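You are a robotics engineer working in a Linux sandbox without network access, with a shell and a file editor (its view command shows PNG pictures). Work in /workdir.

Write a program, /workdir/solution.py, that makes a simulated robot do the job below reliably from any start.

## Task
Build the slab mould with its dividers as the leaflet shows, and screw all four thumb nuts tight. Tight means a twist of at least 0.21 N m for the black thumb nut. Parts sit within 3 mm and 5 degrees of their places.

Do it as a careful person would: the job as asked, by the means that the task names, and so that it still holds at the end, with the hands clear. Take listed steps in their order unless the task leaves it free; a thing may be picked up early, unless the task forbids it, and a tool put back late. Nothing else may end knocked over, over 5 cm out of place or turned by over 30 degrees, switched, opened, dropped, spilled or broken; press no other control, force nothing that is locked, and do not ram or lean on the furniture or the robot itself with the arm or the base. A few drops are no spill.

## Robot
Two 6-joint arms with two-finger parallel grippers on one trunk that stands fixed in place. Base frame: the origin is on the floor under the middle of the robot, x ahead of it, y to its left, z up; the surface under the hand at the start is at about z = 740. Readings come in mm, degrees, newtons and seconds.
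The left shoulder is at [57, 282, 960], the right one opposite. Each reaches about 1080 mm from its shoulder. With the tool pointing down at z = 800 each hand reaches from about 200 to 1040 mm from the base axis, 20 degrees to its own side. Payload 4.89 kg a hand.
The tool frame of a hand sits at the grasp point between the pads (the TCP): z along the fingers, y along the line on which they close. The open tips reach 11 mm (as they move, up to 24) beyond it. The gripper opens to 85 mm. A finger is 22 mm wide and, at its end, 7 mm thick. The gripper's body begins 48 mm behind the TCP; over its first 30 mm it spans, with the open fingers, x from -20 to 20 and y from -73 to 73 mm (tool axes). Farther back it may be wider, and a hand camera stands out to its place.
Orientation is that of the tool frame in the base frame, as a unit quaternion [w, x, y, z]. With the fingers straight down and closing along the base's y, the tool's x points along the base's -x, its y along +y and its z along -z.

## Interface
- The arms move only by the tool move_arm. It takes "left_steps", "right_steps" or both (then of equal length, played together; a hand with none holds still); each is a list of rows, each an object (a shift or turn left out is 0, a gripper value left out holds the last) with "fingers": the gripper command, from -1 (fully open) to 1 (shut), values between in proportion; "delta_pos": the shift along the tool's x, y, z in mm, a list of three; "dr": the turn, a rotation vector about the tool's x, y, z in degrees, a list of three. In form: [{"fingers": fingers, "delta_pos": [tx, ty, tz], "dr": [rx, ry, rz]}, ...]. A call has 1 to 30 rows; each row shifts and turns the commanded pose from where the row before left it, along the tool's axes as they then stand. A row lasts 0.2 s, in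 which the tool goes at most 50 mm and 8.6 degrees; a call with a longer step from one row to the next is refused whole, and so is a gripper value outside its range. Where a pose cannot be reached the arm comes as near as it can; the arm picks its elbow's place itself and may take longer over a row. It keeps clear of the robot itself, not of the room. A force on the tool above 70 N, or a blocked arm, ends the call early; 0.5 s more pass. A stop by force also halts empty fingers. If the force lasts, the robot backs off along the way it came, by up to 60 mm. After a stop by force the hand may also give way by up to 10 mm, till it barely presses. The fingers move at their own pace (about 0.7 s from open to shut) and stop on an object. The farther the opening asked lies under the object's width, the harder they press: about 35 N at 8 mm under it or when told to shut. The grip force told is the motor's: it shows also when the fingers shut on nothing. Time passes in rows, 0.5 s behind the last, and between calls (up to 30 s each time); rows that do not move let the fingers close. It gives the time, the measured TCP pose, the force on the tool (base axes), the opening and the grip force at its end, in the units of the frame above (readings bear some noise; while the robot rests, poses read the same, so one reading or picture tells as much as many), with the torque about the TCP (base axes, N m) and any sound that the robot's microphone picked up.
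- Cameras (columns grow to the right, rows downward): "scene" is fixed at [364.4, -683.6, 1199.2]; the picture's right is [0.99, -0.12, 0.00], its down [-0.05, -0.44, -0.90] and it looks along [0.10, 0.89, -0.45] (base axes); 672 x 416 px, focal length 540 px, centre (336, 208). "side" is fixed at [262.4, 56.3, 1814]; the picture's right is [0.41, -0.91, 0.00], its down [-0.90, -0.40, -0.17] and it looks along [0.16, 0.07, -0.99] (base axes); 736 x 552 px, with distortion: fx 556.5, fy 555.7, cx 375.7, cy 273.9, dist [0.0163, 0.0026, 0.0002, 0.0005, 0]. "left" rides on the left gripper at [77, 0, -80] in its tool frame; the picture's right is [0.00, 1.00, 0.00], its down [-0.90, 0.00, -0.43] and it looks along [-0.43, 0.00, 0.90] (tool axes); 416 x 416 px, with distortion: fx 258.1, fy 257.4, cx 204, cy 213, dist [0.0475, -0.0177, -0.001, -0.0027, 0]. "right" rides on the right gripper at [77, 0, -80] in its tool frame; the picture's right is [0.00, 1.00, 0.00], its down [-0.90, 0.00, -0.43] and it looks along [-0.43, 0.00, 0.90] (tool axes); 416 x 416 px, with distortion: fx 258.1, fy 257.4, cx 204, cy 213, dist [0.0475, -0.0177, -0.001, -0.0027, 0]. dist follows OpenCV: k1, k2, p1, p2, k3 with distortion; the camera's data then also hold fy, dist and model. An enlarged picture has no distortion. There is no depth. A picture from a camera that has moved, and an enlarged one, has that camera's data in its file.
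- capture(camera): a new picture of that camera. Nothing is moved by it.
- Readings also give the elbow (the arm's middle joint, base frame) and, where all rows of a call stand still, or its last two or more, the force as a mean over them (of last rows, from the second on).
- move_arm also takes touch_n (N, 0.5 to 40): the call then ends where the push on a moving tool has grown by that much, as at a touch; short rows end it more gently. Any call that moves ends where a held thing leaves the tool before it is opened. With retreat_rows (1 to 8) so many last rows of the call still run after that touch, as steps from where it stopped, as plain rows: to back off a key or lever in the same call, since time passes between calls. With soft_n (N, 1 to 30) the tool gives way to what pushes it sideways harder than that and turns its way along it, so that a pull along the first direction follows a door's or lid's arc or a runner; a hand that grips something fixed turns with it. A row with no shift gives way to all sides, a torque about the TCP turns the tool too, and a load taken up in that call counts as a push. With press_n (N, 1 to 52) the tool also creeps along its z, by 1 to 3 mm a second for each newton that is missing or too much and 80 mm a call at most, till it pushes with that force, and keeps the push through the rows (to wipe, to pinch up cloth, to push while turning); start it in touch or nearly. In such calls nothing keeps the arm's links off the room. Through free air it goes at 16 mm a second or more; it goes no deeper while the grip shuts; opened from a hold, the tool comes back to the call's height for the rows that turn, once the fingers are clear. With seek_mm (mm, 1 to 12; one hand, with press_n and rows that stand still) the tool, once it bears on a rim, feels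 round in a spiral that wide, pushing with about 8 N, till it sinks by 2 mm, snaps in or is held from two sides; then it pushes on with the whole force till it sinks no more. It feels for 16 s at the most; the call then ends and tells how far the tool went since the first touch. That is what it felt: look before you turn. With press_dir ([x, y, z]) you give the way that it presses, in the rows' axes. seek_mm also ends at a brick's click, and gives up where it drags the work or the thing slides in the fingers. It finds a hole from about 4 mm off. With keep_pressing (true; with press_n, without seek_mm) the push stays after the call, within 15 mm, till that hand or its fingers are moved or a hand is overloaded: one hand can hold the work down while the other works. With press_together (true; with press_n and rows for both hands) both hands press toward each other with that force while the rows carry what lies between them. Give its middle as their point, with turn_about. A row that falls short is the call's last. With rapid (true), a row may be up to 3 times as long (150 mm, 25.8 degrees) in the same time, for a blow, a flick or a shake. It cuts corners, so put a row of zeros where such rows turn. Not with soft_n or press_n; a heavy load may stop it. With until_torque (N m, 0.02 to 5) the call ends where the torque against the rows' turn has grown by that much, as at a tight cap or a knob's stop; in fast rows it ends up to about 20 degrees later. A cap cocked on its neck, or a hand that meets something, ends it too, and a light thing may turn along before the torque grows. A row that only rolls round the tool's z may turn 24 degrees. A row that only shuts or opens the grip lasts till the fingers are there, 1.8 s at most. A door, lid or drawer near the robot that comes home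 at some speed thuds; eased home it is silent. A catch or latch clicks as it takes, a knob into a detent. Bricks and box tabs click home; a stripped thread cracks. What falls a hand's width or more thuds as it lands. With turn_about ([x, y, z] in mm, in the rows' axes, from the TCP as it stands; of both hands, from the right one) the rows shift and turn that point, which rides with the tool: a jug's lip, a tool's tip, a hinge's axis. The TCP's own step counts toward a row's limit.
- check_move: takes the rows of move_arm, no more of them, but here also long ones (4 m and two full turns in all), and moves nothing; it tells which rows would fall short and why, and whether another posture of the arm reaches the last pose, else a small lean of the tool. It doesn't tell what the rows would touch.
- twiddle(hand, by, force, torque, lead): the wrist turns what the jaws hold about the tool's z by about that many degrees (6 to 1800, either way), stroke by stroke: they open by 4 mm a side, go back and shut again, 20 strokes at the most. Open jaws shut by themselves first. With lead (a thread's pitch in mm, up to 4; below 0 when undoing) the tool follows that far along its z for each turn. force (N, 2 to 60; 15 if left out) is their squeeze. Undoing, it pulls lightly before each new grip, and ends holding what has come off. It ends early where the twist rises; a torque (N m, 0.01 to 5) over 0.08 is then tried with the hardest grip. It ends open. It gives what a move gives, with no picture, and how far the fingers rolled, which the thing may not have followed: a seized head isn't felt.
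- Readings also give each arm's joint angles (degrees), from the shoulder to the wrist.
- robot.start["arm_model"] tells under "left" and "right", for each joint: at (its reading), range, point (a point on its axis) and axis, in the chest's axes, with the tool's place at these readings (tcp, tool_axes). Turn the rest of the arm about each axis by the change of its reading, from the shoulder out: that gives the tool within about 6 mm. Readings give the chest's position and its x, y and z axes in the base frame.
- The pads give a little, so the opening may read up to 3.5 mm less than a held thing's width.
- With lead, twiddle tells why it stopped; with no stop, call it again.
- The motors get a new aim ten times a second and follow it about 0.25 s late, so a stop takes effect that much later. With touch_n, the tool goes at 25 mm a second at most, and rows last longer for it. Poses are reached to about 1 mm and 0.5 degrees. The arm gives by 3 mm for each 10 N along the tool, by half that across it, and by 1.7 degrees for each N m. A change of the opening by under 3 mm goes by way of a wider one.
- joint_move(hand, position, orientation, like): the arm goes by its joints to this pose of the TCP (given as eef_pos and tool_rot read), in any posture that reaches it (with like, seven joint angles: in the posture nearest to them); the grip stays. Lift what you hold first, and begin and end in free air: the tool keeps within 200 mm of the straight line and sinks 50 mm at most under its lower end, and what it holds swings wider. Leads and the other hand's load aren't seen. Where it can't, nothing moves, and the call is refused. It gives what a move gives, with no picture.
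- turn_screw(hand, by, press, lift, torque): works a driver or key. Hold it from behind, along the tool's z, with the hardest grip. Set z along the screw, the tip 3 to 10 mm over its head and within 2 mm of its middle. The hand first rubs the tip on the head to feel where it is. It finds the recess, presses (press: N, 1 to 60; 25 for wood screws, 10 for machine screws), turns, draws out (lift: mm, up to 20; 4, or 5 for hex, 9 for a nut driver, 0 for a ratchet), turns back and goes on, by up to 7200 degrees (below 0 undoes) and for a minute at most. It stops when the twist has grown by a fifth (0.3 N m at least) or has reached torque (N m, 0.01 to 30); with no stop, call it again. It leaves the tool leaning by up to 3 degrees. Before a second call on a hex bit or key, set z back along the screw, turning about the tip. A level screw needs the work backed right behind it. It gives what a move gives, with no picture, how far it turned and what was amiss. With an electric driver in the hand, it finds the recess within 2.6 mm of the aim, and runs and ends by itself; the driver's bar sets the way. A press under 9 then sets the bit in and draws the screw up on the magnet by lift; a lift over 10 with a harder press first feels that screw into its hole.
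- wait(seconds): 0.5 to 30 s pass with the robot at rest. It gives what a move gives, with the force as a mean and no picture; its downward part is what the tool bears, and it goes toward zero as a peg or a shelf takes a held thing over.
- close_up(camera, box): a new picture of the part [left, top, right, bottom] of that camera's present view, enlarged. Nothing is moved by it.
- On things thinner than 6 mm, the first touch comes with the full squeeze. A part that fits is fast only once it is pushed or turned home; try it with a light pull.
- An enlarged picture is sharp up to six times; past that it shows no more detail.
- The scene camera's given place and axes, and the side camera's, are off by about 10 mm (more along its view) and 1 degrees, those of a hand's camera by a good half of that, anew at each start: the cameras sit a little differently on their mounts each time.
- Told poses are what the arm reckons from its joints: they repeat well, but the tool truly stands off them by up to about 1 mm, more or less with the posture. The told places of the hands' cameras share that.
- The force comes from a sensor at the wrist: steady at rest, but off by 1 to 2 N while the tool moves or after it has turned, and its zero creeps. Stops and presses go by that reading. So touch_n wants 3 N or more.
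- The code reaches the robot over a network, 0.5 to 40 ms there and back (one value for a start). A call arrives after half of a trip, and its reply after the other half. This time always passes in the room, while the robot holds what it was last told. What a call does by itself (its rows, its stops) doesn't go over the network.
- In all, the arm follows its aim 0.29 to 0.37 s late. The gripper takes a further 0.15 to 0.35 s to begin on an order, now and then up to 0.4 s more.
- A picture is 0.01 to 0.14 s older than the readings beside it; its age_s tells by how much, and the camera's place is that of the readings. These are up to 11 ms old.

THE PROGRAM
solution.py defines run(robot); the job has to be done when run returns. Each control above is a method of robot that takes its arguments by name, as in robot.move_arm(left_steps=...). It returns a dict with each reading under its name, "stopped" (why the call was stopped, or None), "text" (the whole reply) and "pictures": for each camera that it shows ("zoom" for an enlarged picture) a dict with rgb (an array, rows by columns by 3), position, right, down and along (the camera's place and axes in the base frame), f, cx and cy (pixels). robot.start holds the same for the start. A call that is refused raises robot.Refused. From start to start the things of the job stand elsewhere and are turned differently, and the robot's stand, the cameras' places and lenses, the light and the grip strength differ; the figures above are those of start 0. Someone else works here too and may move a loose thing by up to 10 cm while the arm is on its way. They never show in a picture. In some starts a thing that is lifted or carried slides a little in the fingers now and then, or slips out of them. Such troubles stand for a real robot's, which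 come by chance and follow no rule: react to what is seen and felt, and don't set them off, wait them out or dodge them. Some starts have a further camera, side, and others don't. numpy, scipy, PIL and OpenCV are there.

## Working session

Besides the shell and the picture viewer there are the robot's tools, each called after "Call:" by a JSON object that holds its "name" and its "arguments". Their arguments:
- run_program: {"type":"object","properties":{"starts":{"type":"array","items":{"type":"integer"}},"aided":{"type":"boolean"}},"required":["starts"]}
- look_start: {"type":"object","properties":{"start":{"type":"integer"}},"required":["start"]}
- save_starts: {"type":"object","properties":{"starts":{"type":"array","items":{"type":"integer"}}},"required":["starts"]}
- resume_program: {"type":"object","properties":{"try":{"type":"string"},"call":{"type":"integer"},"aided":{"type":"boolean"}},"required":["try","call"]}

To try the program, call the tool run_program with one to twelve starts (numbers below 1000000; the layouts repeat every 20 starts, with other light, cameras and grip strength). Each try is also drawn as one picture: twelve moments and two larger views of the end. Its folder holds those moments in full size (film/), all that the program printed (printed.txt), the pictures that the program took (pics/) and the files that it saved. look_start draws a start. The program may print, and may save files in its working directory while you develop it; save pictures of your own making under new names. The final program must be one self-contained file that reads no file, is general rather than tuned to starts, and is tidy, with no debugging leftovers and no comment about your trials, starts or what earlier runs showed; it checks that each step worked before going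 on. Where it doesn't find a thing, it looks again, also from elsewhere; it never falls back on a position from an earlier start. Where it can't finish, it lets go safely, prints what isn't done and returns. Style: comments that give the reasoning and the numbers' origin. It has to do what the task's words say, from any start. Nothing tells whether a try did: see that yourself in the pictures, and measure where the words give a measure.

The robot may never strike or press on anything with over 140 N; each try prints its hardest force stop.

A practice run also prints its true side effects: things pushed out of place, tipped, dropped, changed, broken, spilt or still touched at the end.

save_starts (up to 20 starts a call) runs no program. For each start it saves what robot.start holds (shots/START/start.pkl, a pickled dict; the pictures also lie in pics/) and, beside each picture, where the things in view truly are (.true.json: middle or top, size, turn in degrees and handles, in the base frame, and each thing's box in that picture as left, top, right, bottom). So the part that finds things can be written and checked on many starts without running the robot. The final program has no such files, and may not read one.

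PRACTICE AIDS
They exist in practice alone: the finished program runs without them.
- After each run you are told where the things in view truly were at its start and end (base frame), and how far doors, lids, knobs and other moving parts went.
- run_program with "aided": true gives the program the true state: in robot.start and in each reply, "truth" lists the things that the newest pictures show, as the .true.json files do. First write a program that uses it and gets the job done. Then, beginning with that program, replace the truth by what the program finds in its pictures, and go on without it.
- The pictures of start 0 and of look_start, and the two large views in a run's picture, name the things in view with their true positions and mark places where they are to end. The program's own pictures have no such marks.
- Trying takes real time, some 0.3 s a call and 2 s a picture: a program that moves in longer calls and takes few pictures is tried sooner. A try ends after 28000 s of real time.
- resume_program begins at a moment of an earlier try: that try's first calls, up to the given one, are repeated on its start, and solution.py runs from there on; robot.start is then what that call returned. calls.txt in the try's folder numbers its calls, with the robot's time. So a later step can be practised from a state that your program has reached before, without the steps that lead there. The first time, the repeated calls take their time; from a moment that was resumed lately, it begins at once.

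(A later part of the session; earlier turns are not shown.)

```bash
cd /workdir && cat src/c_vision.py src/d_fit.py
```

```text
# ---------------------------------------------------------------------------- pictures

TABLE_COLOUR = np.array([80.0, 98.0, 114.0])    # the table's blue at an average exposure


class View:
    """An undistorted picture, with the camera's told pose and the error of its mount."""

    def __init__(self, picture, mount, gains):
        self.rgb = (picture["rgb"] * gains).astype(np.float32)
        axes = np.stack([picture["right"], picture["down"], picture["along"]], axis=1)
        self.told = np.eye(4)
        self.told[:3, :3] = Rotation.from_matrix(axes).as_matrix()
        self.told[:3, 3] = picture["position"]
        self.mount = mount
        self.focal = picture["f"]
        # The told centre counts from the picture's corner, arrays from the first pixel's middle.
        self.centre = np.array([picture["cx"], picture["cy"]]) - 0.5

    @property
    def camera(self):
        return self.told @ self.mount

    def slopes(self, points):
        """The points' directions from the camera, as right and down over along."""
        local = apply(inv(self.camera), points)
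        return local[..., :2] / np.maximum(local[..., 2:], 1e-3)

    def colours(self, points):
        """The colours seen at a two-dimensional array of points; NaN outside the picture."""
        pixels = (self.slopes(points) * self.focal + self.centre).astype(np.float32)
        return cv2.remap(self.rgb, pixels[..., 0], pixels[..., 1], cv2.INTER_LINEAR,
                         borderMode=cv2.BORDER_CONSTANT, borderValue=(np.nan,) * 3)


def white_balance(rgb, otherwise):
    """Factors that undo a picture's exposure and colour cast, going by the table's blue."""
    pixels = rgb.reshape(-1, 3).astype(float)
    red, green, blue = pixels.T
    table = (blue > 1.15 * red) & (blue > 1.05 * green) & (green > 1.05 * red) & (green > 35)
    return TABLE_COLOUR / np.median(pixels[table], axis=0) if table.mean() > 0.1 else otherwise


def ramp(value, low, high):
    return np.clip((value - low) / (high - low), 0, 1)


def likeness(rgb, what):
    """How much each colour is that of a kind's top face, of the liner or of the table.

    Hue picks the material. Brightness then sets a top face apart from the sides under it,
    which get about two thirds of its light.
    """
    red, green, blue = np.moveaxis(np.nan_to_num(rgb) + 1.0, -1, 0)
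    wood = ramp(red / blue, 1.2, 1.4)
    what = what.upright if isinstance(what, Kind) else what
    if what == "table":
        return ramp(blue / red, 1.15, 1.3) * ramp(blue / green, 1.0, 1.08) * ramp(green / red, 1.0, 1.1)
    if what in ("liner", "shaded liner"):
        lit = ramp(green, 50, 80) if what == "liner" else ramp(green, 18, 30)
        return ramp(red / green, 1.02, 1.1) * ramp(blue / green, 1.08, 1.18) * lit
    if what is LONG_WALL:
        return wood * ramp(green / red, 0.73, 0.79) * red / 210
    if what is SHORT_WALL:
        return wood * ramp(green / red, 0.82, 0.77) * red / 210
    if what is BATTEN:
        return ramp(red / blue, 1.1, 1.3) * ramp(green / red, 0.86, 0.8) * ramp(red, 215, 180) * ramp(red, 60, 110)
    if what is SHORT_DIVIDER:
        return ramp(green / red, 1.2, 1.4) * ramp(green / blue, 0.92, 0.98) * green / 200
    low, high = np.minimum(np.minimum(red, green), blue), np.maximum(np.maximum(red, green), blue)
    if what is LONG_DIVIDER or what == "white":
        return ramp(low / high, 0.75, 0.85) * low / 220
    return np.maximum(ramp(low / high, 0.76, 0.86) * ramp(high, 150, 120), ramp(high, 40, 28)) * (high > 1)


class Plan:
    """A map of one level plane, stitched from views; each spot from the view most overhead."""

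    def __init__(self, views, z, low, high, cell):
        self.z, self.low, self.cell = z, np.array(low, float), cell
        x, y = np.meshgrid(np.arange(low[0], high[0], cell), np.arange(low[1], high[1], cell))
        self.points = np.stack([x, y, np.full_like(x, z)], axis=-1)
        self.rgb = np.full(self.points.shape, np.nan, np.float32)
        nearest = np.full(x.shape, np.inf)
        for view in views:
            rgb = view.colours(self.points)
            right, down = np.moveaxis(view.slopes(self.points), -1, 0)
            # The open fingers fill the picture's lower corners, the palm its lower edge.
            clear = ((down < 0.08) | (np.abs(right) < 0.26)) & (down < 0.68)
            offset = np.linalg.norm(self.points[..., :2] - view.camera[:2, 3], axis=-1)
            better = clear & np.isfinite(rgb[..., 0]) & (offset < nearest)
            self.rgb[better], nearest[better] = rgb[better], offset[better]

    def likeness(self, what):
        return likeness(self.rgb, what).astype(np.float32)

    def _disc(self, width):
        return cv2.getStructuringElement(cv2.MORPH_ELLIPSE, (int(width / self.cell) | 1,) * 2)

    def _patches(self, what, solid):
        """A mask of the patches of a colour that are at least `solid` wide."""
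        return cv2.morphologyEx((self.likeness(what) > 0.6).astype(np.uint8), cv2.MORPH_OPEN, self._disc(solid))

    def _hull(self, patches, margin):
        mask = np.zeros_like(patches)
        if patches.any():
            cv2.fillConvexPoly(mask, cv2.convexHull(cv2.findNonZero(patches)), 1)
        return cv2.dilate(mask, self._disc(2 * margin)) > 0

    def table(self, margin):
        """A mask of the table's blue top with all that stands on it, and a margin round it."""
        return self._hull(self._patches("table", 10), margin)

    def leaflet(self):
        """A mask of the leaflet: the largest group of broad white patches over the table."""
        patches = self._patches("white", 20) * self.table(0)
        if patches.any():
            count, labels = cv2.connectedComponents(cv2.dilate(patches, self._disc(70)))
            patches *= labels == np.bincount(labels[patches > 0], minlength=count).argmax()
        return self._hull(patches, 8)

    def liner(self):
        """The liner's pose, from the rectangle round its purple; None if none has its size."""
        # Dividers cut the liner into shaded fields, up to 30 mm apart as seen.
        for colour, bridge in (("liner", 4), ("liner", 30), ("shaded liner", 30)):
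            size = int(bridge / self.cell) | 1
            joined = cv2.morphologyEx(self._patches(colour, 6), cv2.MORPH_CLOSE, np.ones((size, size), np.uint8))
            for contour in cv2.findContours(joined, cv2.RETR_EXTERNAL, cv2.CHAIN_APPROX_SIMPLE)[0]:
                middle, sides, turn = cv2.minAreaRect(contour)
                if abs(max(sides) * self.cell - 214) < 18 and abs(min(sides) * self.cell - 156) < 15:
                    turn += 0 if sides[0] > sides[1] else 90
                    return pose(*(self.low + np.array(middle) * self.cell), self.z, turn % 180)
        return None

    def find(self, kind, allowed):
        """(score, pose) of the things of a kind that stand within a mask, the best first."""
        strength = self.likeness(kind) * allowed
        score, turn = self._discs(strength) if kind is NUT else self._bars(strength, kind)
        found = []
        while score.max() > 0.25 and len(found) < 6:
            best = np.unravel_index(score.argmax(), score.shape)
            place = pose(*self.points[best], turn[best])
            found.append((float(score[best]), place))
            local = np.abs(apply(inv(place), self.points))
            score[(local[..., 0] < kind.length * 0.8) & (local[..., 1] < kind.width / 2 + 18)] = 0
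        return found

    def _discs(self, strength):
        """Per spot: a nut-sized disc's likeness less that of the ring round it."""
        half = int(26 / self.cell)
        radius = np.hypot(*np.mgrid[-half:half + 1, -half:half + 1]) * self.cell
        disc, ring = radius < 13, (radius > 19) & (radius < 26)
        kernel = (disc / disc.sum() - 1.5 * ring / ring.sum()).astype(np.float32)
        return cv2.filter2D(strength, -1, kernel), np.zeros_like(strength)

    def _bars(self, strength, kind):
        """Per spot: the score and turn of the bar that fits best.

        A bar has its colour in all four quarters of its length, a broad one in three strips of
        each, and less of it beyond both sides and both ends.
        """
        score, turns = np.zeros_like(strength), np.zeros_like(strength)
        rows, columns = np.nonzero(strength > 0.3)
        if len(rows) < 20:
            return score, turns
        middle, radius = cv2.minEnclosingCircle(np.c_[columns, rows].astype(np.float32))
        size = int(2 * radius + 40 / self.cell)
        length, width, band = kind.length / self.cell, kind.width / self.cell, 4 / self.cell
        strips = (-0.33, 0, 0.33) if kind.width > 40 else (0,)

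        def mean(image, long, wide, *offsets):
            blurred = cv2.blur(image, (int(long) | 1, int(wide) | 1))
            return [np.roll(blurred, (round(dy), round(dx)), (0, 1)) for dx, dy in offsets]

        for turn in np.arange(0, 180, 1.0 if kind.width < 10 else 2.0):
            warp = cv2.getRotationMatrix2D(middle, turn, 1.0)
            warp[:, 2] += size / 2 - np.array(middle)
            image = cv2.warpAffine(strength, warp, (size, size))
            quarters = mean(image, 0.23 * length, 0.7 * width / len(strips),
                            *[(x * length, y * width) for x in (-0.36, -0.12, 0.12, 0.36) for y in strips])
            inside = np.minimum.reduce(quarters)
            sides = mean(image, 0.9 * length, band, (0, width / 2 + band), (0, -width / 2 - band))
            ends = mean(image, band, 0.7 * width, (length / 2 + 1.5 * band, 0), (-length / 2 - 1.5 * band, 0))
            around = sides + ends
            fit = (inside - sum(around) / 4) * (np.maximum.reduce(around) < 0.9 * inside)
            fit = cv2.warpAffine(fit, warp, strength.shape[::-1], flags=cv2.INTER_LINEAR | cv2.WARP_INVERSE_MAP)
            turns[fit > score] = turn
            score = np.maximum(score, fit)
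        return score, turns


# ---------------------------------------------------------------------------- fitting outlines

# Which of a pose's six numbers (shift x, y, z; turn about x, y, z) a fit may change.
SHIFT, LEVEL, LEVEL_AND_HEIGHT, IN_FINGERS = (0, 1), (0, 1, 5), (0, 1, 2, 5), (0, 1, 2, 4, 5)


class Edges:
    """What one view shows across an outline, `reach` to either side of each of its points.

    strength tells, per point and offset, how sharply the colour leaves that of the top face.
    That colour is known by `what` the thing is; with `local`, it is taken from just inside each point.
    """

    def __init__(self, view, frame, outline, what, reach, local):
        points = apply(frame, outline[:, :3])
        camera = view.camera[:3, 3]
        self.pixel = float(np.median(np.linalg.norm(points - camera, axis=1))) / view.focal
        step = max(self.pixel / 2, reach / 80)
        blur = max(1.2 * self.pixel, step)
        count = int((reach + 3 * blur) / step) + 1
        self.offsets = np.arange(-count, count + 1) * step
        normals = outline[:, 3:] @ frame[:3, :2].T
        lines = points[:, None] + self.offsets[:, None] * normals[:, None]
        sideways = np.cross(normals, frame[:3, 2])[:, None]
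        rgb = np.mean([view.colours(lines + s * sideways) for s in (-0.3, 0, 0.3)], axis=0)
        seen = np.isfinite(rgb[:, np.abs(self.offsets) < 4 * blur]).all(axis=(1, 2))
        self.outline, rgb = outline[seen], rgb[seen]
        self.rays = (points[seen] - camera) @ frame[:3, :3]
        self.strength = np.zeros(rgb.shape[:2], np.float32)
        if seen.any():
            like = likeness(rgb, what)
            if local:
                own = rgb[:, self.offsets < -reach].mean(axis=1, keepdims=True)
            else:
                own = np.median(np.nan_to_num(rgb[like >= 0.9 * np.percentile(like, 95)]), axis=0)
            # The difference saturates, so that the top's own edge beats stronger ones beyond it.
            away = 130 * np.tanh(np.linalg.norm(rgb - own, axis=-1) / 130)
            # A chamfer is lit otherwise than the top, so its foot is told by the hue alone.
            chamfered = self.outline[:, 2] < 0
            away[chamfered] = -130 * ramp(like[chamfered], 0, 0.45)
            away = cv2.GaussianBlur(away, (6 * int(blur / step) + 3, 1), blur / step)
            self.strength = np.nan_to_num(np.gradient(away, axis=1)) * (2.5 * blur / step)     # a step's height
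            self.strength[:, np.abs(self.offsets) > reach] = 0

    def levers(self):
        """How far each edge point seems to move along its normal, per mm and degree of the part."""
        normals = self.outline[:, 3:]
        parallax = -np.sum(normals * self.rays[:, :2], axis=1) / self.rays[:, 2]
        shift = np.c_[normals, parallax]
        return np.c_[shift, np.radians(np.cross(self.outline[:, :3], shift))]

    def peaks(self):
        """Each point's strongest edge: its offset, and whether it stands out from the grain."""
        rows = np.arange(len(self.strength))
        best = 1 + self.strength[:, 1:-1].argmax(axis=1)
        before, peak, after = (self.strength[rows, best + k] for k in (-1, 0, 1))
        between = 0.5 * (after - before) / np.maximum(2 * peak - before - after, 1e-6)
        return self.offsets[best] + between * (self.offsets[1] - self.offsets[0]), peak > 12


def vote(edges, search, turns):
    """The level shift and turn, within `search` mm, that lays the outline on the most edges."""
    cell = search / 12
    span = max(np.abs(e.outline[:, :2]).max() for e in edges)
    grid = np.arange(-12, 13) * cell
    steps = np.array(list(itertools.product(grid, grid, np.degrees(grid[::2] / span) if turns else [0.0])))
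    votes = np.zeros(len(steps))
    for e in edges:
        step = e.offsets[1] - e.offsets[0]
        strength = cv2.dilate(np.maximum(e.strength, 0), np.ones((1, int(cell / step) | 1), np.uint8))
        strength += cv2.blur(strength, (int(2 * cell / step) | 1, 1))
        index = np.rint((steps @ e.levers()[:, LEVEL].T - e.offsets[0]) / step).astype(int)
        votes += strength[np.arange(len(strength)), np.clip(index, 0, len(e.offsets) - 1)].sum(axis=1)
    x, y, turn = steps[votes.argmax()]
    return pose(x, y, yaw=turn)


class Fit:
    """The pose at which an outline lies on the edges that the views show.

    With `search`, the guess may be off by that many mm. matches holds, per view, the outline's
    rows that found their edge and that edge's offsets. along and across are the shares that
    did so, of the points in view that fix the part's x and its y.
    """

    def __init__(self, views, frame, outline, what, free, search=0.0, reach=1.5):
        self.pose, self.matches, self.along, self.across = frame, [], 0.0, 0.0

        def measure(distance, local=False):
            found = [(view, Edges(view, self.pose, outline, what, distance, local)) for view in views]
            return [(view, e) for view, e in found if len(e.outline)]

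        if search:
            edges = [e for _, e in measure(1.3 * search)]
            if not edges:
                return
            self.pose = self.pose @ vote(edges, search, 5 in free)
        for distance, local in ((reach, False), (reach, False), (max(0.9, reach / 2), True), (max(0.7, reach / 3), True)):
            found = measure(distance, local)
            if not found:
                return
            levers = np.vstack([e.levers()[:, free] for _, e in found])
            # Bevels make a top face look a little narrower all round; that is fitted as well.
            levers = np.c_[levers, np.ones(len(levers))]
            offsets, clear = map(np.concatenate, zip(*[e.peaks() for _, e in found]))
            pixel = np.concatenate([np.full(len(e.outline), e.pixel) for _, e in found])
            slack = 0.15 + 0.3 * pixel      # rounded edges, and the picture's resolution
            step = np.zeros(len(free) + 1)
            firmness = np.diag([0.5] * len(free) + [1e6 if 2 in free else 30.0])
            for spread in (6, 4, 2, 1, 1, 1):
                weight = clear / slack ** 2 / (1 + ((offsets - levers @ step) / (spread * slack)) ** 2) ** 2
                normal = levers.T @ (levers * weight[:, None]) + firmness
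                step = np.linalg.solve(normal, levers.T @ (weight * offsets))
            full = np.zeros(6)
            full[list(free)] = step[:-1]
            self.growth = step[-1]  #DEV
            before, self.pose = self.pose, self.pose @ nudge(full)
        good = clear & (np.abs(offsets - levers @ step) < 2.5 * slack)
        rows = np.vstack([e.outline for _, e in found])
        lengthwise = np.abs(rows[:, 3]) > 0.7
        self.along = good[lengthwise].sum() / max(lengthwise.sum(), 6)
        self.across = good[~lengthwise].sum() / max(np.sum(~lengthwise), 6)
        spots = apply(before, rows[:, :3] + offsets[:, None] * np.c_[rows[:, 3:], np.zeros(len(rows))])
        owner = np.concatenate([np.full(len(e.outline), k) for k, (_, e) in enumerate(found)])
        self.matches = [(view, rows[good & (owner == k)], spots[good & (owner == k)])
                        for k, (view, _) in enumerate(found)]

    def sure(self, share=0.5):
        return min(self.along, self.across) >= share

    def __str__(self):  #DEV
        return f"{show(self.pose)} along {self.along:.2f} across {self.across:.2f} g {getattr(self, 'growth', 0):.2f}"  #DEV


def find_stud(view, frame, search):
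    """The middle of a stud's tip, within `search` mm of a pose; None if there is none.

    The tip is a mirror, of any grey. It is told by being a flat of one colour, 6 mm across,
    with other colours all round it: those of its chamfer.
    """
    cell, half = 0.1, int(10 * search) + 50
    y, x = np.mgrid[-half:half + 1, -half:half + 1] * cell
    rgb = np.nan_to_num(view.colours(apply(frame, np.stack([x, y, 0 * x], axis=-1))))
    rgb = cv2.GaussianBlur(rgb, (0, 0), 1.0)
    disc = (np.hypot(*np.mgrid[-28:29, -28:29]) * cell < 2.75).astype(np.float32)
    mean = cv2.filter2D(rgb, -1, disc / disc.sum())
    spread = np.sqrt(np.maximum(cv2.filter2D(rgb ** 2, -1, disc / disc.sum()) - mean ** 2, 0).sum(axis=-1))
    rim = [np.roll(rgb, (round(radius * math.sin(turn)), round(radius * math.cos(turn))), (0, 1))
           for turn in np.linspace(0, 2 * math.pi, 24, endpoint=False) for radius in (33, 45)]
    contrast = np.mean([np.tanh(np.linalg.norm(colour - mean, axis=-1) / 25) for colour in rim], axis=0)
    grey = mean.min(axis=-1) > 0.75 * mean.max(axis=-1)
    score = cv2.GaussianBlur(contrast - spread / 30, (0, 0), 1.0) * grey * (np.hypot(x, y) < search)
    best = np.unravel_index(score.argmax(), score.shape)
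    note(f"   stud score {score[best]:.2f} contrast {contrast[best]:.2f} spread {spread[best]:.1f}")  #DEV
    return apply(frame, [x[best], y[best], 0]) if score[best] > 0.55 else None


def near(outline, point, radius):
    return outline[np.linalg.norm(outline[:, :2] - point[:2], axis=1) < radius]


def solve_mount(sightings, mount, liner):
    """The camera mount's error and the liner's pose that best explain all sightings of it.

    A sighting is (told camera pose, outline rows, their directions in the camera's frame).
    """
    def misses(values):
        result = []
        for told, rows, rays in sightings:
            camera = inv(liner @ pose(*values[6:])) @ told @ nudge(values[:6])
            rays = rays @ camera[:3, :3].T
            hits = camera[:3, 3] - rays * (camera[2, 3] / rays[:, 2:])
            result.append(np.sum((hits[:, :2] - rows[:, :2]) * rows[:, 3:], axis=1))
        # The mount is off by some 6 mm and 0.6 degrees. While views are few, this keeps the arm's
        # own small errors, which all the points of a view share, from being put down to it.
        return np.concatenate(result + [0.2 * values[:6] / [6, 6, 6, 0.6, 0.6, 0.6]] * 100)

    first = np.r_[mount[:3, 3], Rotation.from_matrix(mount[:3, :3]).as_rotvec(degrees=True), np.zeros(4)]
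    solution = least_squares(misses, first, loss="soft_l1", f_scale=0.4)
    return nudge(solution.x[:6]), liner @ pose(*solution.x[6:]), float(np.median(np.abs(solution.fun)))
```

```bash
cd /workdir && cat dev/harness.py && cat dev/x_nut.py && cat dev/t_nuts.py && tail -40 runs/029_start65/log.txt
```

```text
# ============ DEV harness: counts calls, saves state, resumes
import pickle, os, traceback, json as _json
class _Counting:
    def __init__(self, robot, n=0):
        self._r, self.n, self.start, self.Refused = robot, n, robot.start, robot.Refused
    def __getattr__(self, name):
        f = getattr(self._r, name)
        def call(**kw):
            self.n += 1
            r = f(**kw)
            if r.get("time", 0) > _CFG.get("cap", 3300): note("TIME CAP"); raise SystemExit
            if _CFG.get("verbose"):
                if name != "close_up": note("   [%d] %s" % (self.n, name), " | ".join(l for l in r["text"].split("\n") if not l.startswith(("left_", "right_", "chest"))), {k: v for k, v in r.items() if not k.startswith(("left_", "right_", "chest", "text", "pictures", "truth"))})
            if "truth" in r and name == "close_up": _watch(r)
            return r
        return call
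_known, _last, _job = {}, {}, []
_NAMES = {"long wall": "long mould wall", "short wall": "short mould wall", "batten": "dark batten", "thumb nut": "black thumb nut"}
def _watch(r):
    job = _job[0]; h = job.active; mine = None
    if h is not None and h.held is not None:
        c = [t for t in r["truth"] if t["name"] == _NAMES.get(h.held.kind.upright.name, h.held.kind.upright.name)]
        c = [t for t in c if np.linalg.norm(np.array(t["centre"]) - h.pose[:3, 3]) < 75]
        if c:
            mine = min(c, key=lambda t: np.linalg.norm(np.array(t["centre"]) - h.pose[:3, 3]))
            l = np.r_[apply(inv(h.pose), mine["centre"]), mine["tilt"]]
            if _last.get("id") != id(h.held) or np.abs(l - _last["l"]).max() > 1.6:
                note("  TRUE in hand" if _last.get("id") != id(h.held) else "!!TRUE slid", np.round(l, 1), "zext", mine["foot_top_z"][1] - mine["foot_top_z"][0], "call", job.robot.n)
                _last.update(id=id(h.held), l=l)
    for t in r["truth"]:
        if t is mine: continue
        k = _known.setdefault(t["name"], [])
        p = np.array(t["centre"])
        if not k or min(np.linalg.norm(p - q) for q in k) > 6:
            inm = job.mould is not None and np.all(np.abs(apply(inv(job.mould), p)[:2]) < (140, 95)) and "base" not in t["name"]
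            if job.guesses and not inm and np.linalg.norm(p - h.pose[:3, 3]) > 45 or t["tilt"] > 3:
                note("!!TRUE new place", t["name"], t["centre"], "yaw", t["yaw"], "tilt", t["tilt"], "call", job.robot.n, "t", h.reply["time"])
            k.append(p)
_BASES = [[525.0, 164.0], [614.0, 119.0], [633.0, 91.0], [533.0, 97.0], [596.0, 69.0], [597.0, 137.0], [535.0, 30.0], [470.0, 131.0], [511.0, 65.0], [560.0, -21.0], [590.0, 181.0], [561.0, 107.0], [558.0, 74.0], [522.0, 97.0], [476.0, 135.0], [466.0, 32.0], [556.0, 24.0], [510.0, 138.0], [481.0, 147.0], [497.0, -2.0]]
def _layout(job): return int(np.argmin(np.linalg.norm(np.array(_BASES) - job.home, axis=1)))
_CFG = _json.load(open("/workdir/dev/cfg.json"))
def _pack(o):
    if isinstance(o, View):
        return ("View", dict(o.__dict__, rgb=o.rgb.astype(np.float16)))
    return o
def _save(job):
    kinds = {k.name: v for k, v in job.guesses.items()}
    hands = {h.side: {k: v for k, v in h.__dict__.items() if k not in ("robot", "reply", "held")} for h in (job.left, job.right)}
    rest = {k: v for k, v in job.__dict__.items() if k not in ("robot", "left", "right", "active", "guesses", "overview", "steps", "done") and not callable(v)}
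    rest["done"] = [s.name for s in job.done]
    st = dict(hands=hands, guesses=kinds, overview=[_pack(v)[1] for v in job.overview], rest=rest, active=job.active.side,
              n=job.robot.n, start={k: job.robot.start[k] for k in ("arm_model", "chest position")},
              lens={s: {k: v for k, v in job.robot.start["pictures"][s].items() if k != "rgb"} for s in ("left", "right")})
    pickle.dump(st, open("state_%d.pkl" % job.robot.n, "wb"))
    _json.dump([float(c) for h in (job.left, job.right) for c in h.pose[:3, 3]], open("state_%d.json" % job.robot.n, "w"))
    note("#### saved at call", job.robot.n, "done", len(job.done), "t", job.active.reply["time"])
def _load(robot):
    import glob
    here = np.r_[robot.start["left_eef_pos"], robot.start["right_eef_pos"]]
    fs = sorted(glob.glob("/workdir/runs/*/state_*.json"), reverse=True)
    path = next(f for f in fs if np.abs(np.array(_json.load(open(f))) - here).max() < 0.45)[:-4] + "pkl"
    note("resuming", path)
    st = pickle.load(open(path, "rb"))
    robot.n = st["n"]
    first = dict(robot.start); first.update(st["start"]); first["pictures"] = st["lens"]
    r = robot._r.wait(seconds=0.5); robot.n += 1
    for k, v in r.items():
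        if k != "pictures": first.setdefault(k, v)
    robot.start = first
    job = Job(robot)
    for h in (job.left, job.right):
        h.__dict__.update(st["hands"][h.side])
    job.__dict__.update(st["rest"]); job.active = getattr(job, st["active"])
    job.done = [s for step in job.steps for s in step if s.name in job.done]
    if job.home is None: job.home = job.mould[:2, 3]
    names = {k.name: k for k in (LONG_WALL, SHORT_WALL, LONG_DIVIDER, SHORT_DIVIDER, BATTEN, NUT)}
    names.update({k.fallen.name: k.fallen for k in list(names.values()) if k.fallen})
    job.guesses = {names[k]: v for k, v in st["guesses"].items()}
    for d in st["overview"]:
        v = View.__new__(View); v.__dict__.update(d); v.rgb = v.rgb.astype(np.float32); job.overview.append(v)
    return job
_attempt = Job.attempt
def _wrapped(self, *a):
    if _CFG.get("save", True) and self.mould is not None: _save(self)
    if len(self.done) >= _CFG.get("stop_after", 99): raise SystemExit
    return _attempt(self, *a)
Job.attempt = _wrapped
_log = []
def note(*w):
    _log.append(" ".join(str(x) for x in w)); open("log.txt", "a").write(_log[-1] + "\n")
def run(robot):
    robot = _Counting(robot)
    try:
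        job = _load(robot) if robot.start["time"] > 1 else Job(robot)
        _job.append(job)
        if _CFG.get("skip"): job.steps = [s for s in job.steps if not any(w in s[0].name for w in _CFG["skip"])]
        if _CFG.get("exec"):
            exec(open(_CFG["exec"]).read(), dict(globals(), job=job, robot=robot))
        else:
            job.work()
            note("ALL DONE", job.active.reply["time"])
    except SystemExit:
        pass
    except Exception:
        note(traceback.format_exc()); print(traceback.format_exc()[-250:])
seats = job.steps[4][1:]
kind = BATTEN
guess = job.guesses_for(kind).pop(0)
hand = job.use(job.left)
place = job.inspect(hand, kind, guess)
turn, seat, target = job.choose_grip(hand, kind, place, seats)
held = job.pick(hand, kind, place, turn)
job.lift(held)
for k, off in enumerate(((1.2,0,0),(0,1.2,0),(-.5,0,1.2))):
    place = job.measure_seat(held, seat, target)
    held.measure()
    t = hand.reply["time"]
    ok = job.insert(held, seat, place @ pose(off[0], off[1], 0, math.degrees(2*off[2]/kind.length)))
    note("@@ offset", off, "ok", ok, "time", round(hand.reply["time"]-t,1))
    hand.aim = hand.pose
    if k < 2: job.lift(held)
job.release(held)
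job.check(hand, seat, target)
kind = NUT; seat = job.steps[5][3]; target = seat.place
place = job.inspect(hand, NUT, job.guesses_for(NUT).pop(2))
held = job.pick(hand, NUT, place, 0)
job.lift(held)
target = inv(job.mould) @ pose(*(job.mould @ seat.place)[:3,3])
place = job.measure_seat(held, seat, target)
goal = place @ inv(held.in_hand)
start = raised(goal, 12)
hand.travel(start, over=job.carry_height(held))
hand.align(start, apply(held.in_hand, [(0, 0, -NUT.height)]), 0.3)
hand.tare()
def rep(w): note("@@", w, show(inv(goal) @ hand.pose), *[np.round(a,2) for a in hand.load()], hand.gap, hand.reply["time"], hand.reply["left_joint angles"][-1])
hand.feel_down(goal[2, 3] - 2, 1.0, 4); hand.follow([], still=3); rep("down")
hand.zoom(apply(hand.pose, [0,0,-12]), 30)
for by in (90, 180, 360, 720, 1800, 1800):
    hand._read(robot.twiddle(hand=hand.side, by=by, force=15, torque=0.3, lead=1.25))
    rep("tw %d" % by)
    hand.zoom(apply(hand.pose, [0,0,-12]), 30)
    if hand.reply["stopped"]: break
import glob,re,sys
import numpy as np
num=lambda s:[float(x) for x in re.findall(r'-?\d+\.?\d*(?:e-?\d+)?',s)]
R=[]
for f in sorted(glob.glob('/workdir/runs/%s/log.txt'%sys.argv[1])):
    for b in re.split(r'\n== ',open(f).read())[1:]:
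        L=b.split('\n')
        if 'thumb nut' not in L[0]: continue
        d=[num(l) for l in L if l.startswith('  nut down')]; t=[num(l) for l in L if l.startswith('  twiddled')]
        s=[num(l) for l in L if l.startswith('  sight')]; ih=[num(l) for l in L if l.startswith('  in hand')]
        if d and t and len(d[0])==6: R.append((f.split('/')[-2],L[0].split(' t ')[0],d[0],t,s,ih))
tot=np.array([sum(k[0] for k in r[3]) for r in R]); print(len(R),np.percentile(tot,[0,2,10,25,50,75,90,98,100]))
print(np.histogram(tot,np.arange(2000,2800,40)))
for r,T in zip(R,tot):
    t=r[3][0]
    if T>2260 or T<2050 or abs(t[3]-r[2][2]+1)>0.6 or np.hypot(t[1],t[2])>1.5: print(r[0],r[1],T,np.round(r[2],1),np.round(t[:4],1),'sight',r[4][-1][:2],'ih',r[5][-1][:3])
!!TRUE new place black thumb nut [652.0, -64.0, 749.0] yaw 141.0 tilt 0 call 1004 t 1940.9
  sight [-1.25 3.75 0.00 | -0.00 0.00 0.00] 0.00 0.00 g 0.00 gap 36.9
!! failure: the thumb nut is no longer where it was seen
#### saved at call 1005 done 14 t 1943.7
inspect thumb nut [705.05 -60.07 759.45 | 0.00 0.00 0.00] -> [652.05 -63.57 759.45 | 0.00 0.00 0.00] [0.65]
inspect thumb nut [652.05 -63.57 759.45 | 0.00 0.00 0.00] -> [651.55 -64.07 759.45 | 0.00 0.00 0.00] [1.0]
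  fits [651.54 -63.72 759.45 | 0.00 0.00 0.00] along 1.00 across 0.98 g -0.01 [(np.float64(1.0), np.float64(0.98), 759)]
== far right thumb nut right t 1947.4 grip [0.00 0.00 12.00 | 60.00 0.00 0.00]
   stud score 0.86 contrast 0.98 spread 3.0
  guide off [-0.1 -0.1  0. ]
  sight [0.52 -0.68 0.00 | 0.00 0.00 -0.00] 0.62 0.73 g -0.00 gap 37.5
  align 0 0.11
  sight [-0.01 0.01 0.00 | -0.00 0.00 -0.00] 0.79 0.96 g 0.08 gap 28.8
  in hand [-0.07 0.01 -11.65 | 0.00 0.14 0.00]
  align 2 0.23
stopped: stopped in row 17 (right hand): the force on the tool changed by as much as was asked; the commanded pose now lies on the row's line, as far along as the tool got
  nut down [-0.11 -0.43 7.50 | -0.04 -0.19 -0.07]
  twiddled 150.0 False [4.08 0.04 9.09 | 30.13 -0.03 -0.14] gap 0.0
Traceback (most recent call last):
  File "solution.py", line 1832, in run
    job.work()
    ~~~~~~~~^^
  File "solution.py", line 1704, in work
    self.fill(seats)
    ~~~~~~~~~^^^^^^^
  File "solution.py", line 1690, in fill
    if (seat := self.attempt(seats, number)) is not None:
                ~~~~~~~~~~~~^^^^^^^^^^^^^^^
  File "solution.py", line 1818, in _wrapped
    return _attempt(self, *a)
  File "solution.py", line 1674, in attempt
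    return self.attempt_standing(hand, place, seats, skip=number // 2)
           ~~~~~~~~~~~~~~~~~~~~~^^^^^^^^^^^^^^^^^^^^^^^^^^^^^^^^^^^^^^
  File "solution.py", line 1637, in attempt_standing
    self.fit_nut(held, seat, target)
    ~~~~~~~~~~~~^^^^^^^^^^^^^^^^^^^^
  File "solution.py", line 1598, in fit_nut
    raise GiveUp(f"the {seat.name} does not run down its thread and come tight")
<run_path>.GiveUp: the far right thumb nut does not run down its thread and come tight
```

```bash
cd /workdir && python3 dev/t_nuts.py '02[489]*' | tail -120; ls runs/029_start65 | head -50
```

```text
105 [ 150.   2103.16 2123.4  2137.   2144.   2155.   2379.6  2401.64 2420.  ]
(array([ 0,  0,  9, 71,  6,  0,  1,  0,  5,  9,  3,  0,  0,  0,  0,  0,  0,
        0,  0]), array([2000, 2040, 2080, 2120, 2160, 2200, 2240, 2280, 2320, 2360, 2400,
       2440, 2480, 2520, 2560, 2600, 2640, 2680, 2720, 2760]))
024_start20 far left thumb nut left 2386.0 [ 0.3 -0.4  7.3  0.1 -0.  -0.2] [3.40e+02 3.00e-01 8.00e-01 1.07e+01] sight [-0.22, 0.22] ih [-0.03, 0.22, -11.67]
024_start32 far left thumb nut right 2129.0 [ 0.7 -0.2  7.4  0.2  0.   0. ] [3.4e+02 1.6e+00 3.0e-01 6.4e+00] sight [0.64, -0.07] ih [0.25, -0.07, -11.32]
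024_start32 far right thumb nut right 2140.0 [ 0.1 -0.1  7.2  0.1 -0.   0. ] [340.    1.5  -0.4   6.3] sight [0.54, -0.09] ih [0.5, -0.09, -11.82]
024_start34 near left thumb nut left 2385.0 [-0.4 -0.   7.4  0.1  0.1  0.1] [3.4e+02 2.0e-01 1.0e-01 9.4e+00] sight [0.04, 0.15] ih [-0.61, 0.15, -11.53]
024_start36 far left thumb nut left 2379.0 [-0.1 -0.4  7.2  0.1  0.   0.2] [ 3.4e+02  1.0e+00 -2.0e-01  8.2e+00] sight [0.68, 0.24] ih [0.28, 0.24, -11.62]
024_start36 near right thumb nut right 2325.0 [ 0.3  0.   8.  -0.3  0.1  0.1] [3.4e+02 1.9e+00 3.0e-01 8.5e+00] sight [0.09, -0.1] ih [0.49, -0.1, -11.65]
024_start38 far left thumb nut left 2384.0 [ 0.5  0.2  7.2  0.1  0.2 -0.2] [340.   -0.5   0.    8.6] sight [0.1, -0.24] ih [-0.56, -0.24, -12.35]
028_start27 far left thumb nut left 2386.0 [ 0.1  0.   7.4 -0.2 -0.2  0.1] [3.4e+02 2.0e-01 1.0e-01 8.7e+00] sight [-0.96, -0.6] ih [-0.14, -0.6, -12.14]
028_start37 near left thumb nut left 2382.0 [-0.2  0.4  7.2 -0.1  0.1  0.2] [340.   -0.7   0.4   9.6] sight [0.3, 0.05] ih [-0.45, 0.05, -12.68]
028_start44 far left thumb nut left 2382.0 [ 0.   0.2  7.5  0.1 -0.  -0.2] [340.    1.4   0.8   7.1] sight [0.11, -0.23] ih [0.18, -0.23, -11.66]
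028_start46 near left thumb nut left 2380.0 [-0.4  0.2  7.4  0.1  0.1 -0.2] [ 3.4e+02 -1.0e-01  3.0e-01  8.5e+00] sight [0.03, -0.42] ih [0.01, -0.42, -12.25]
028_start46 far right thumb nut left 2420.0 [-0.5 -0.2  7.5  0.1  0.   0. ] [340.   -1.1   0.4   8.1] sight [-0.0, -0.42] ih [0.22, -0.42, -11.55]
028_start48 near left thumb nut left 2145.0 [ 0.2  0.6  6.9 -0.1  0.1 -0. ] [340.   -1.4   0.5   6. ] sight [-0.52, 0.05] ih [-0.56, 0.05, -12.02]
028_start48 near right thumb nut left 2103.0 [-0.3 -0.1  7.4  0.1  0.  -0. ] [340.   -1.5   0.    6.7] sight [-0.54, -0.0] ih [-0.49, -0.0, -11.92]
028_start54 far left thumb nut left 2279.0 [ 0.   0.3  7.5  0.1 -0.1 -0. ] [340.   -0.9   0.6   6.8] sight [-0.22, 0.12] ih [-0.53, 0.12, -11.89]
028_start54 near left thumb nut left 2155.0 [-0.6  0.5  7.2 -0.1 -0.  -0.2] [340.   -1.4   0.4   6.3] sight [0.11, 0.07] ih [-0.52, 0.07, -12.29]
028_start54 far right thumb nut left 2344.0 [-0.1 -0.3  7.2 -0.2  0.1 -0.2] [ 3.4e+02  1.0e-01 -4.0e-01  6.9e+00] sight [0.1, 0.09] ih [0.02, 0.09, -12.19]
029_start39 near right thumb nut right 2331.0 [ 0.2  0.4  7.5 -0.1  0.2 -0.2] [340.   -0.6   0.7   8.5] sight [-1.2, 0.14] ih [-0.56, 0.14, -11.96]
029_start54 near left thumb nut left 2382.0 [ 0.2  0.2  7.   0.2 -0.1  0.2] [340.   -1.8  -0.4  10.1] sight [-0.39, 0.09] ih [-0.05, 0.09, -12.01]
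029_start60 far right thumb nut right 2146.0 [ 0.4  0.7  7.3 -0.1 -0.  -0.1] [340.   -1.8   0.6   6.1] sight [-1.41, -0.09] ih [-0.93, -0.09, -11.89]
029_start63 near right thumb nut right 2323.0 [0.1 0.2 7.5 0.1 0.  0.1] [3.4e+02 1.4e+00 3.0e-01 8.4e+00] sight [-0.18, -0.08] ih [0.61, -0.08, -12.35]
029_start65 far right thumb nut right 150.0 [-0.1 -0.4  7.5 -0.  -0.2 -0.1] [150.    4.1   0.    9.1] sight [-0.01, 0.01] ih [-0.07, 0.01, -11.65]
029_start69 near right thumb nut left 2416.0 [ 0.1 -0.   9.2 -0.2  0.  -0.2] [ 3.4e+02  6.0e-01 -1.0e-01  8.5e+00] sight [1.11, -0.13] ih [0.29, -0.13, -11.78]
029_start75 near left thumb nut right 2106.0 [-0.4 -0.2  7.   0.2  0.   0.1] [ 3.4e+02 -1.5e+00 -2.0e-01  6.2e+00] sight [-0.58, -0.18] ih [-0.69, -0.18, -11.86]
029_start75 near right thumb nut right 2326.0 [ 0.   0.6  7.4 -0.2 -0.   0. ] [ 3.4e+02 -3.0e-01  5.0e-01  9.5e+00] sight [-1.12, -0.17] ih [0.61, -0.17, -11.56]
029_start76 near left thumb nut left 2403.0 [-0.2  0.5  7.2  0.1 -0.2 -0.2] [ 3.4e+02 -8.0e-01  2.0e-01  8.2e+00] sight [-0.45, -0.18] ih [0.15, -0.18, -12.01]
calls.txt
film
film.png
log.txt
pics
printed.txt
solution.py
state_1005.json
state_1005.pkl
state_203.json
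state_203.pkl
state_276.json
state_276.pkl
state_322.json
state_322.pkl
state_351.json
state_351.pkl
state_409.json
state_409.pkl
state_460.json
state_460.pkl
state_522.json
state_522.pkl
state_584.json
state_584.pkl
state_648.json
state_648.pkl
state_714.json
state_714.pkl
state_777.json
state_777.pkl
state_835.json
state_835.pkl
state_907.json
state_907.pkl
state_949.json
state_949.pkl
state_987.json
state_987.pkl
```

```bash
cd /workdir && cat > dev/t_nuts2.py <<'E'
import glob,re,sys
import numpy as np
num=lambda s:[float(x) for x in re.findall(r'-?\d+\.?\d*(?:e-?\d+)?',s)]
for f in sorted(glob.glob('/workdir/runs/%s/log.txt'%sys.argv[1])):
    for b in re.split(r'\n== ',open(f).read())[1:]:
        L=b.split('\n')
        if 'thumb nut' not in L[0]: continue
        d=[num(l) for l in L if l.startswith('  nut down')]; t=[num(l) for l in L if l.startswith('  twiddled')]
        if d and t and len(d[0])==6:
            g=num(L[0].split('grip')[1]) if 'grip' in L[0] else [0]*6
            print(f.split('/')[-2][:13].ljust(13),L[0].split(' t ')[0].replace(' thumb nut','').ljust(17),'grip',g[3],'tot',sum(k[0] for k in t),'down',d[0][:3],'1st',t[0][:5])
E
python3 dev/t_nuts2.py '02[89]*'; tail -5 runs/029_start65/calls.txt | cut -c1-400
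```

```text
028_start22   far left left     grip 0.0 tot 2151.0 down [0.17, -0.6, 7.5] 1st [340.0, -0.73, -0.68, 6.5, -159.89]
028_start22   near left left    grip 0.0 tot 2151.0 down [-0.31, 0.27, 8.0] 1st [340.0, -0.2, 0.18, 6.9, -160.05]
028_start22   far right right   grip 0.0 tot 2137.0 down [0.37, -0.16, 7.6] 1st [340.0, -1.03, -0.19, 6.3, -160.05]
028_start22   near right right  grip 0.0 tot 2143.0 down [0.17, 0.11, 7.3] 1st [340.0, -0.53, 0.15, 6.4, -160.05]
028_start27   far left left     grip 0.0 tot 2386.0 down [0.06, 0.03, 7.4] 1st [340.0, 0.25, 0.14, 8.7, -160.14]
028_start27   near left left    grip 0.0 tot 2155.0 down [-0.02, 0.45, 7.5] 1st [340.0, 0.53, -0.01, 6.4, -160.21]
028_start27   far right left    grip 0.0 tot 2143.0 down [0.19, 0.05, 7.2] 1st [340.0, -0.24, 0.42, 6.2, -160.05]
028_start27   near right right  grip 0.0 tot 2126.0 down [-0.19, 0.04, 7.3] 1st [340.0, -0.57, -0.2, 6.6, -160.46]
028_start33   far left left     grip 0.0 tot 2152.0 down [-0.3, -0.06, 7.4] 1st [340.0, 0.61, -0.08, 6.5, -160.37]
028_start33   near left left    grip 0.0 tot 2152.0 down [-0.05, 0.21, 7.4] 1st [340.0, -0.51, -0.24, 6.6, -160.14]
028_start33   far right left    grip 0.0 tot 2110.0 down [-0.26, 0.02, 7.3] 1st [340.0, -0.36, 0.01, 6.3, -160.14]
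028_start33   near right right  grip 0.0 tot 2124.0 down [-0.46, 0.09, 7.4] 1st [340.0, 0.33, 0.26, 6.2, -160.05]
028_start37   far left left     grip 0.0 tot 2156.0 down [0.11, -0.13, 7.2] 1st [340.0, 0.92, -0.26, 6.1, -160.05]
028_start37   near left left    grip 0.0 tot 2382.0 down [-0.2, 0.39, 7.2] 1st [340.0, -0.69, 0.35, 9.6, -160.05]
028_start37   far right left    grip 0.0 tot 2140.0 down [0.03, 0.06, 7.4] 1st [340.0, 1.31, 0.37, 6.3, -160.05]
028_start37   near right left   grip 0.0 tot 2141.0 down [0.17, -0.53, 7.0] 1st [340.0, -0.05, -0.35, 6.4, -160.05]
028_start44   far left left     grip 0.0 tot 2382.0 down [0.05, 0.25, 7.5] 1st [340.0, 1.41, 0.78, 7.1, -159.89]
028_start44   near left left    grip 0.0 tot 2145.0 down [0.3, 0.26, 7.1] 1st [340.0, 0.2, 0.25, 6.2, -160.05]
028_start44   far right right   grip 0.0 tot 2137.0 down [-0.18, 0.06, 7.3] 1st [340.0, -0.46, -0.07, 6.3, -159.72]
028_start44   near right right  grip 0.0 tot 2142.0 down [0.32, -0.18, 7.4] 1st [340.0, 1.21, 0.0, 6.4, -159.89]
028_start46   far left left     grip 0.0 tot 2154.0 down [0.1, 0.15, 7.6] 1st [340.0, 0.2, 0.16, 6.6, -160.05]
028_start46   near left left    grip 0.0 tot 2380.0 down [-0.41, 0.15, 7.4] 1st [340.0, -0.12, 0.28, 8.5, -160.05]
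028_start46   far right left    grip 0.0 tot 2420.0 down [-0.53, -0.19, 7.5] 1st [340.0, -1.09, 0.36, 8.1, -160.3]
028_start46   near right left   grip 0.0 tot 2106.0 down [-0.11, 0.06, 7.4] 1st [340.0, -0.81, -0.0, 6.2, -160.21]
028_start48   far left left     grip 0.0 tot 2141.0 down [0.08, 0.13, 7.2] 1st [340.0, -0.71, -0.04, 6.0, -160.04]
028_start48   near left left    grip 0.0 tot 2145.0 down [0.25, 0.55, 6.9] 1st [340.0, -1.45, 0.5, 6.0, -159.89]
028_start48   far right left    grip 0.0 tot 2146.0 down [0.17, 0.4, 7.3] 1st [340.0, -0.12, 0.37, 6.4, -160.05]
028_start48   near right left   grip 0.0 tot 2103.0 down [-0.31, -0.07, 7.4] 1st [340.0, -1.52, 0.02, 6.7, -160.21]
028_start54   far left left     grip 0.0 tot 2279.0 down [0.0, 0.27, 7.5] 1st [340.0, -0.92, 0.59, 6.8, -159.63]
028_start54   near left left    grip 0.0 tot 2155.0 down [-0.65, 0.47, 7.2] 1st [340.0, -1.45, 0.4, 6.3, -160.21]
028_start54   far right left    grip 0.0 tot 2344.0 down [-0.12, -0.28, 7.2] 1st [340.0, 0.09, -0.36, 6.9, -159.72]
028_start54   near right left   grip 0.0 tot 2141.0 down [-0.17, 0.63, 7.2] 1st [340.0, -0.28, 0.82, 6.6, -160.3]
028_start58   far left left     grip 0.0 tot 2127.0 down [-0.05, -0.86, 7.5] 1st [340.0, -0.57, -0.6, 6.2, -159.89]
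028_start58   near left left    grip 0.0 tot 2127.0 down [0.16, 0.47, 7.2] 1st [340.0, -1.22, 0.15, 6.3, -160.05]
028_start58   far right left    grip 0.0 tot 2141.0 down [0.27, -0.09, 7.5] 1st [340.0, 0.07, -0.2, 6.5, -160.05]
028_start58   near right left   grip 0.0 tot 2161.0 down [-0.44, 0.22, 7.2] 1st [340.0, -0.45, 0.32, 6.5, -160.05]
029_start30   far left left     grip 0.0 tot 2161.0 down [0.51, -0.22, 6.9] 1st [340.0, -0.08, -0.38, 5.9, -160.14]
029_start30   near left left    grip 45.0 tot 2105.0 down [-0.2, 0.25, 7.2] 1st [340.0, -0.13, 0.19, 6.0, -160.0]
029_start30   far right left    grip 0.0 tot 2143.0 down [0.05, 0.31, 7.1] 1st [340.0, 0.58, 0.06, 6.0, -159.89]
029_start39   far left right    grip 0.0 tot 2126.0 down [0.3, 0.03, 7.4] 1st [340.0, -0.22, 0.19, 6.3, -159.89]
029_start39   near left right   grip 0.0 tot 2106.0 down [0.32, 0.46, 7.3] 1st [340.0, 0.05, 0.13, 6.5, -159.79]
029_start39   far right right   grip 0.0 tot 2140.0 down [0.25, 0.79, 7.5] 1st [340.0, -0.13, 0.55, 6.4, -160.21]
029_start39   near right right  grip 0.0 tot 2331.0 down [0.22, 0.42, 7.5] 1st [340.0, -0.61, 0.74, 8.5, -160.05]
029_start41   far left left     grip 0.0 tot 2152.0 down [-0.08, 0.27, 7.4] 1st [340.0, -0.08, 0.37, 6.3, -159.89]
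029_start41   near left left    grip 0.0 tot 2152.0 down [-0.32, 0.42, 7.1] 1st [340.0, -1.18, -0.05, 6.29, -159.56]
029_start41   far right right   grip 0.0 tot 2144.0 down [-0.74, 0.15, 7.5] 1st [340.0, -0.84, 0.14, 6.4, -159.73]
029_start41   near right right  grip 0.0 tot 2144.0 down [-0.29, 0.33, 7.4] 1st [340.0, -0.82, 0.58, 6.2, -160.21]
029_start54   far left left     grip 0.0 tot 2151.0 down [-0.34, 0.21, 7.4] 1st [340.0, -0.34, 0.21, 6.3, -159.89]
029_start54   near left left    grip 0.0 tot 2382.0 down [0.16, 0.23, 7.0] 1st [340.0, -1.8, -0.44, 10.1, -159.89]
029_start54   far right left    grip 0.0 tot 2139.0 down [-0.18, -0.26, 7.7] 1st [340.0, -0.88, -0.32, 6.5, -160.21]
029_start54   near right left   grip 0.0 tot 2141.0 down [0.12, 0.36, 7.0] 1st [340.0, -0.56, 0.2, 5.9, -160.14]
029_start60   far left left     grip 0.0 tot 2129.0 down [0.1, -0.11, 7.6] 1st [340.0, -1.1, -0.01, 6.39, -160.3]
029_start60   near left left    grip 0.0 tot 2140.0 down [0.11, 0.42, 7.4] 1st [340.0, -1.37, 0.09, 6.7, -160.62]
029_start60   far right right   grip 0.0 tot 2146.0 down [0.42, 0.69, 7.3] 1st [340.0, -1.78, 0.6, 6.1, -160.3]
029_start60   near right right  grip 0.0 tot 2133.0 down [-0.16, -0.15, 7.7] 1st [340.0, -0.17, -0.05, 6.8, -159.79]
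029_start63   far left left     grip 0.0 tot 2125.0 down [0.29, 0.02, 7.3] 1st [340.0, 0.28, 0.12, 6.1, -160.05]
029_start63   near left left    grip 0.0 tot 2150.0 down [-0.45, 0.07, 7.3] 1st [340.0, 0.04, 0.21, 6.4, -159.73]
029_start63   far right left    grip 0.0 tot 2140.0 down [-0.01, 0.09, 7.3] 1st [340.0, 0.38, 0.22, 6.4, -160.05]
029_start63   near right right  grip 0.0 tot 2323.0 down [0.08, 0.18, 7.5] 1st [340.0, 1.37, 0.29, 8.4, -159.89]
029_start65   far left left     grip 0.0 tot 2125.0 down [-0.13, -0.43, 7.4] 1st [340.0, -0.17, -0.03, 6.5, -159.79]
029_start65   near left left    grip 0.0 tot 2155.0 down [-0.15, -0.33, 7.5] 1st [340.0, 0.57, -0.57, 6.6, -159.79]
029_start65   far right right   grip 60.0 tot 150.0 down [-0.11, -0.43, 7.5] 1st [150.0, 4.08, 0.04, 9.09, 30.13]
029_start69   far left left     grip 0.0 tot 2150.0 down [-0.43, -0.39, 7.4] 1st [340.0, 0.71, 0.31, 6.6, -160.3]
029_start69   near left left    grip 0.0 tot 2144.0 down [-0.35, 0.05, 7.4] 1st [340.0, 0.49, -0.38, 6.3, -160.21]
029_start69   far right right   grip 0.0 tot 2167.0 down [-0.96, 0.38, 7.6] 1st [340.0, -0.78, 0.5, 6.6, -159.72]
029_start69   near right left   grip 0.0 tot 2416.0 down [0.06, -0.05, 9.2] 1st [340.0, 0.57, -0.1, 8.5, -160.05]
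029_start71   far left left     grip 0.0 tot 2151.0 down [0.03, -0.13, 7.5] 1st [340.0, -0.49, 0.02, 6.6, -159.79]
029_start71   near left left    grip 0.0 tot 2151.0 down [-0.84, 0.01, 7.3] 1st [340.0, -1.43, -0.14, 6.2, -159.72]
029_start71   far right left    grip 0.0 tot 2140.0 down [-0.39, -0.42, 7.3] 1st [340.0, 0.3, -0.26, 6.5, -160.21]
029_start71   near right left   grip 0.0 tot 2141.0 down [-0.45, 0.01, 7.2] 1st [340.0, -0.67, 0.19, 6.0, -160.05]
029_start72   far left right    grip 0.0 tot 2123.0 down [-0.07, -0.24, 7.6] 1st [340.0, 0.75, -0.37, 6.9, -160.05]
029_start72   near left right   grip 0.0 tot 2103.0 down [0.55, 0.64, 7.3] 1st [340.0, 0.07, 0.4, 6.4, -160.05]
029_start72   far right right   grip 0.0 tot 2163.0 down [-0.36, 0.19, 7.6] 1st [340.0, 0.24, 0.24, 6.7, -159.89]
029_start72   near right right  grip 0.0 tot 2143.0 down [-0.07, 0.22, 7.4] 1st [340.0, -0.64, -0.13, 6.4, -159.79]
029_start75   far left right    grip 0.0 tot 2126.0 down [-0.12, 0.21, 6.9] 1st [340.0, -0.28, 0.9, 6.1, -159.89]
029_start75   near left right   grip 0.0 tot 2106.0 down [-0.44, -0.23, 7.0] 1st [340.0, -1.54, -0.23, 6.2, -160.21]
029_start75   far right right   grip 0.0 tot 2151.0 down [0.11, -0.39, 6.7] 1st [340.0, -1.38, -0.52, 5.6, -160.05]
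029_start75   near right right  grip 0.0 tot 2326.0 down [0.01, 0.61, 7.4] 1st [340.0, -0.27, 0.49, 9.5, -160.3]
029_start76   far left left     grip 0.0 tot 2146.0 down [-0.27, -0.15, 7.4] 1st [340.0, -0.36, -0.26, 6.4, -160.21]
029_start76   near left left    grip 0.0 tot 2403.0 down [-0.25, 0.5, 7.2] 1st [340.0, -0.83, 0.25, 8.2, -160.05]
029_start76   far right right   grip 0.0 tot 2138.0 down [0.14, 0.41, 7.1] 1st [340.0, -0.71, -0.06, 6.2, -159.79]
029_start76   near right right  grip 0.0 tot 2144.0 down [-0.17, 0.28, 7.2] 1st [340.0, -0.07, 0.29, 6.4, -159.73]
1034 1985.6 s move_arm
1035 1986.5 s move_arm
1036 1987.8 s move_arm
1037 1991.6 s move_arm
1038 2013.9 s twiddle
```

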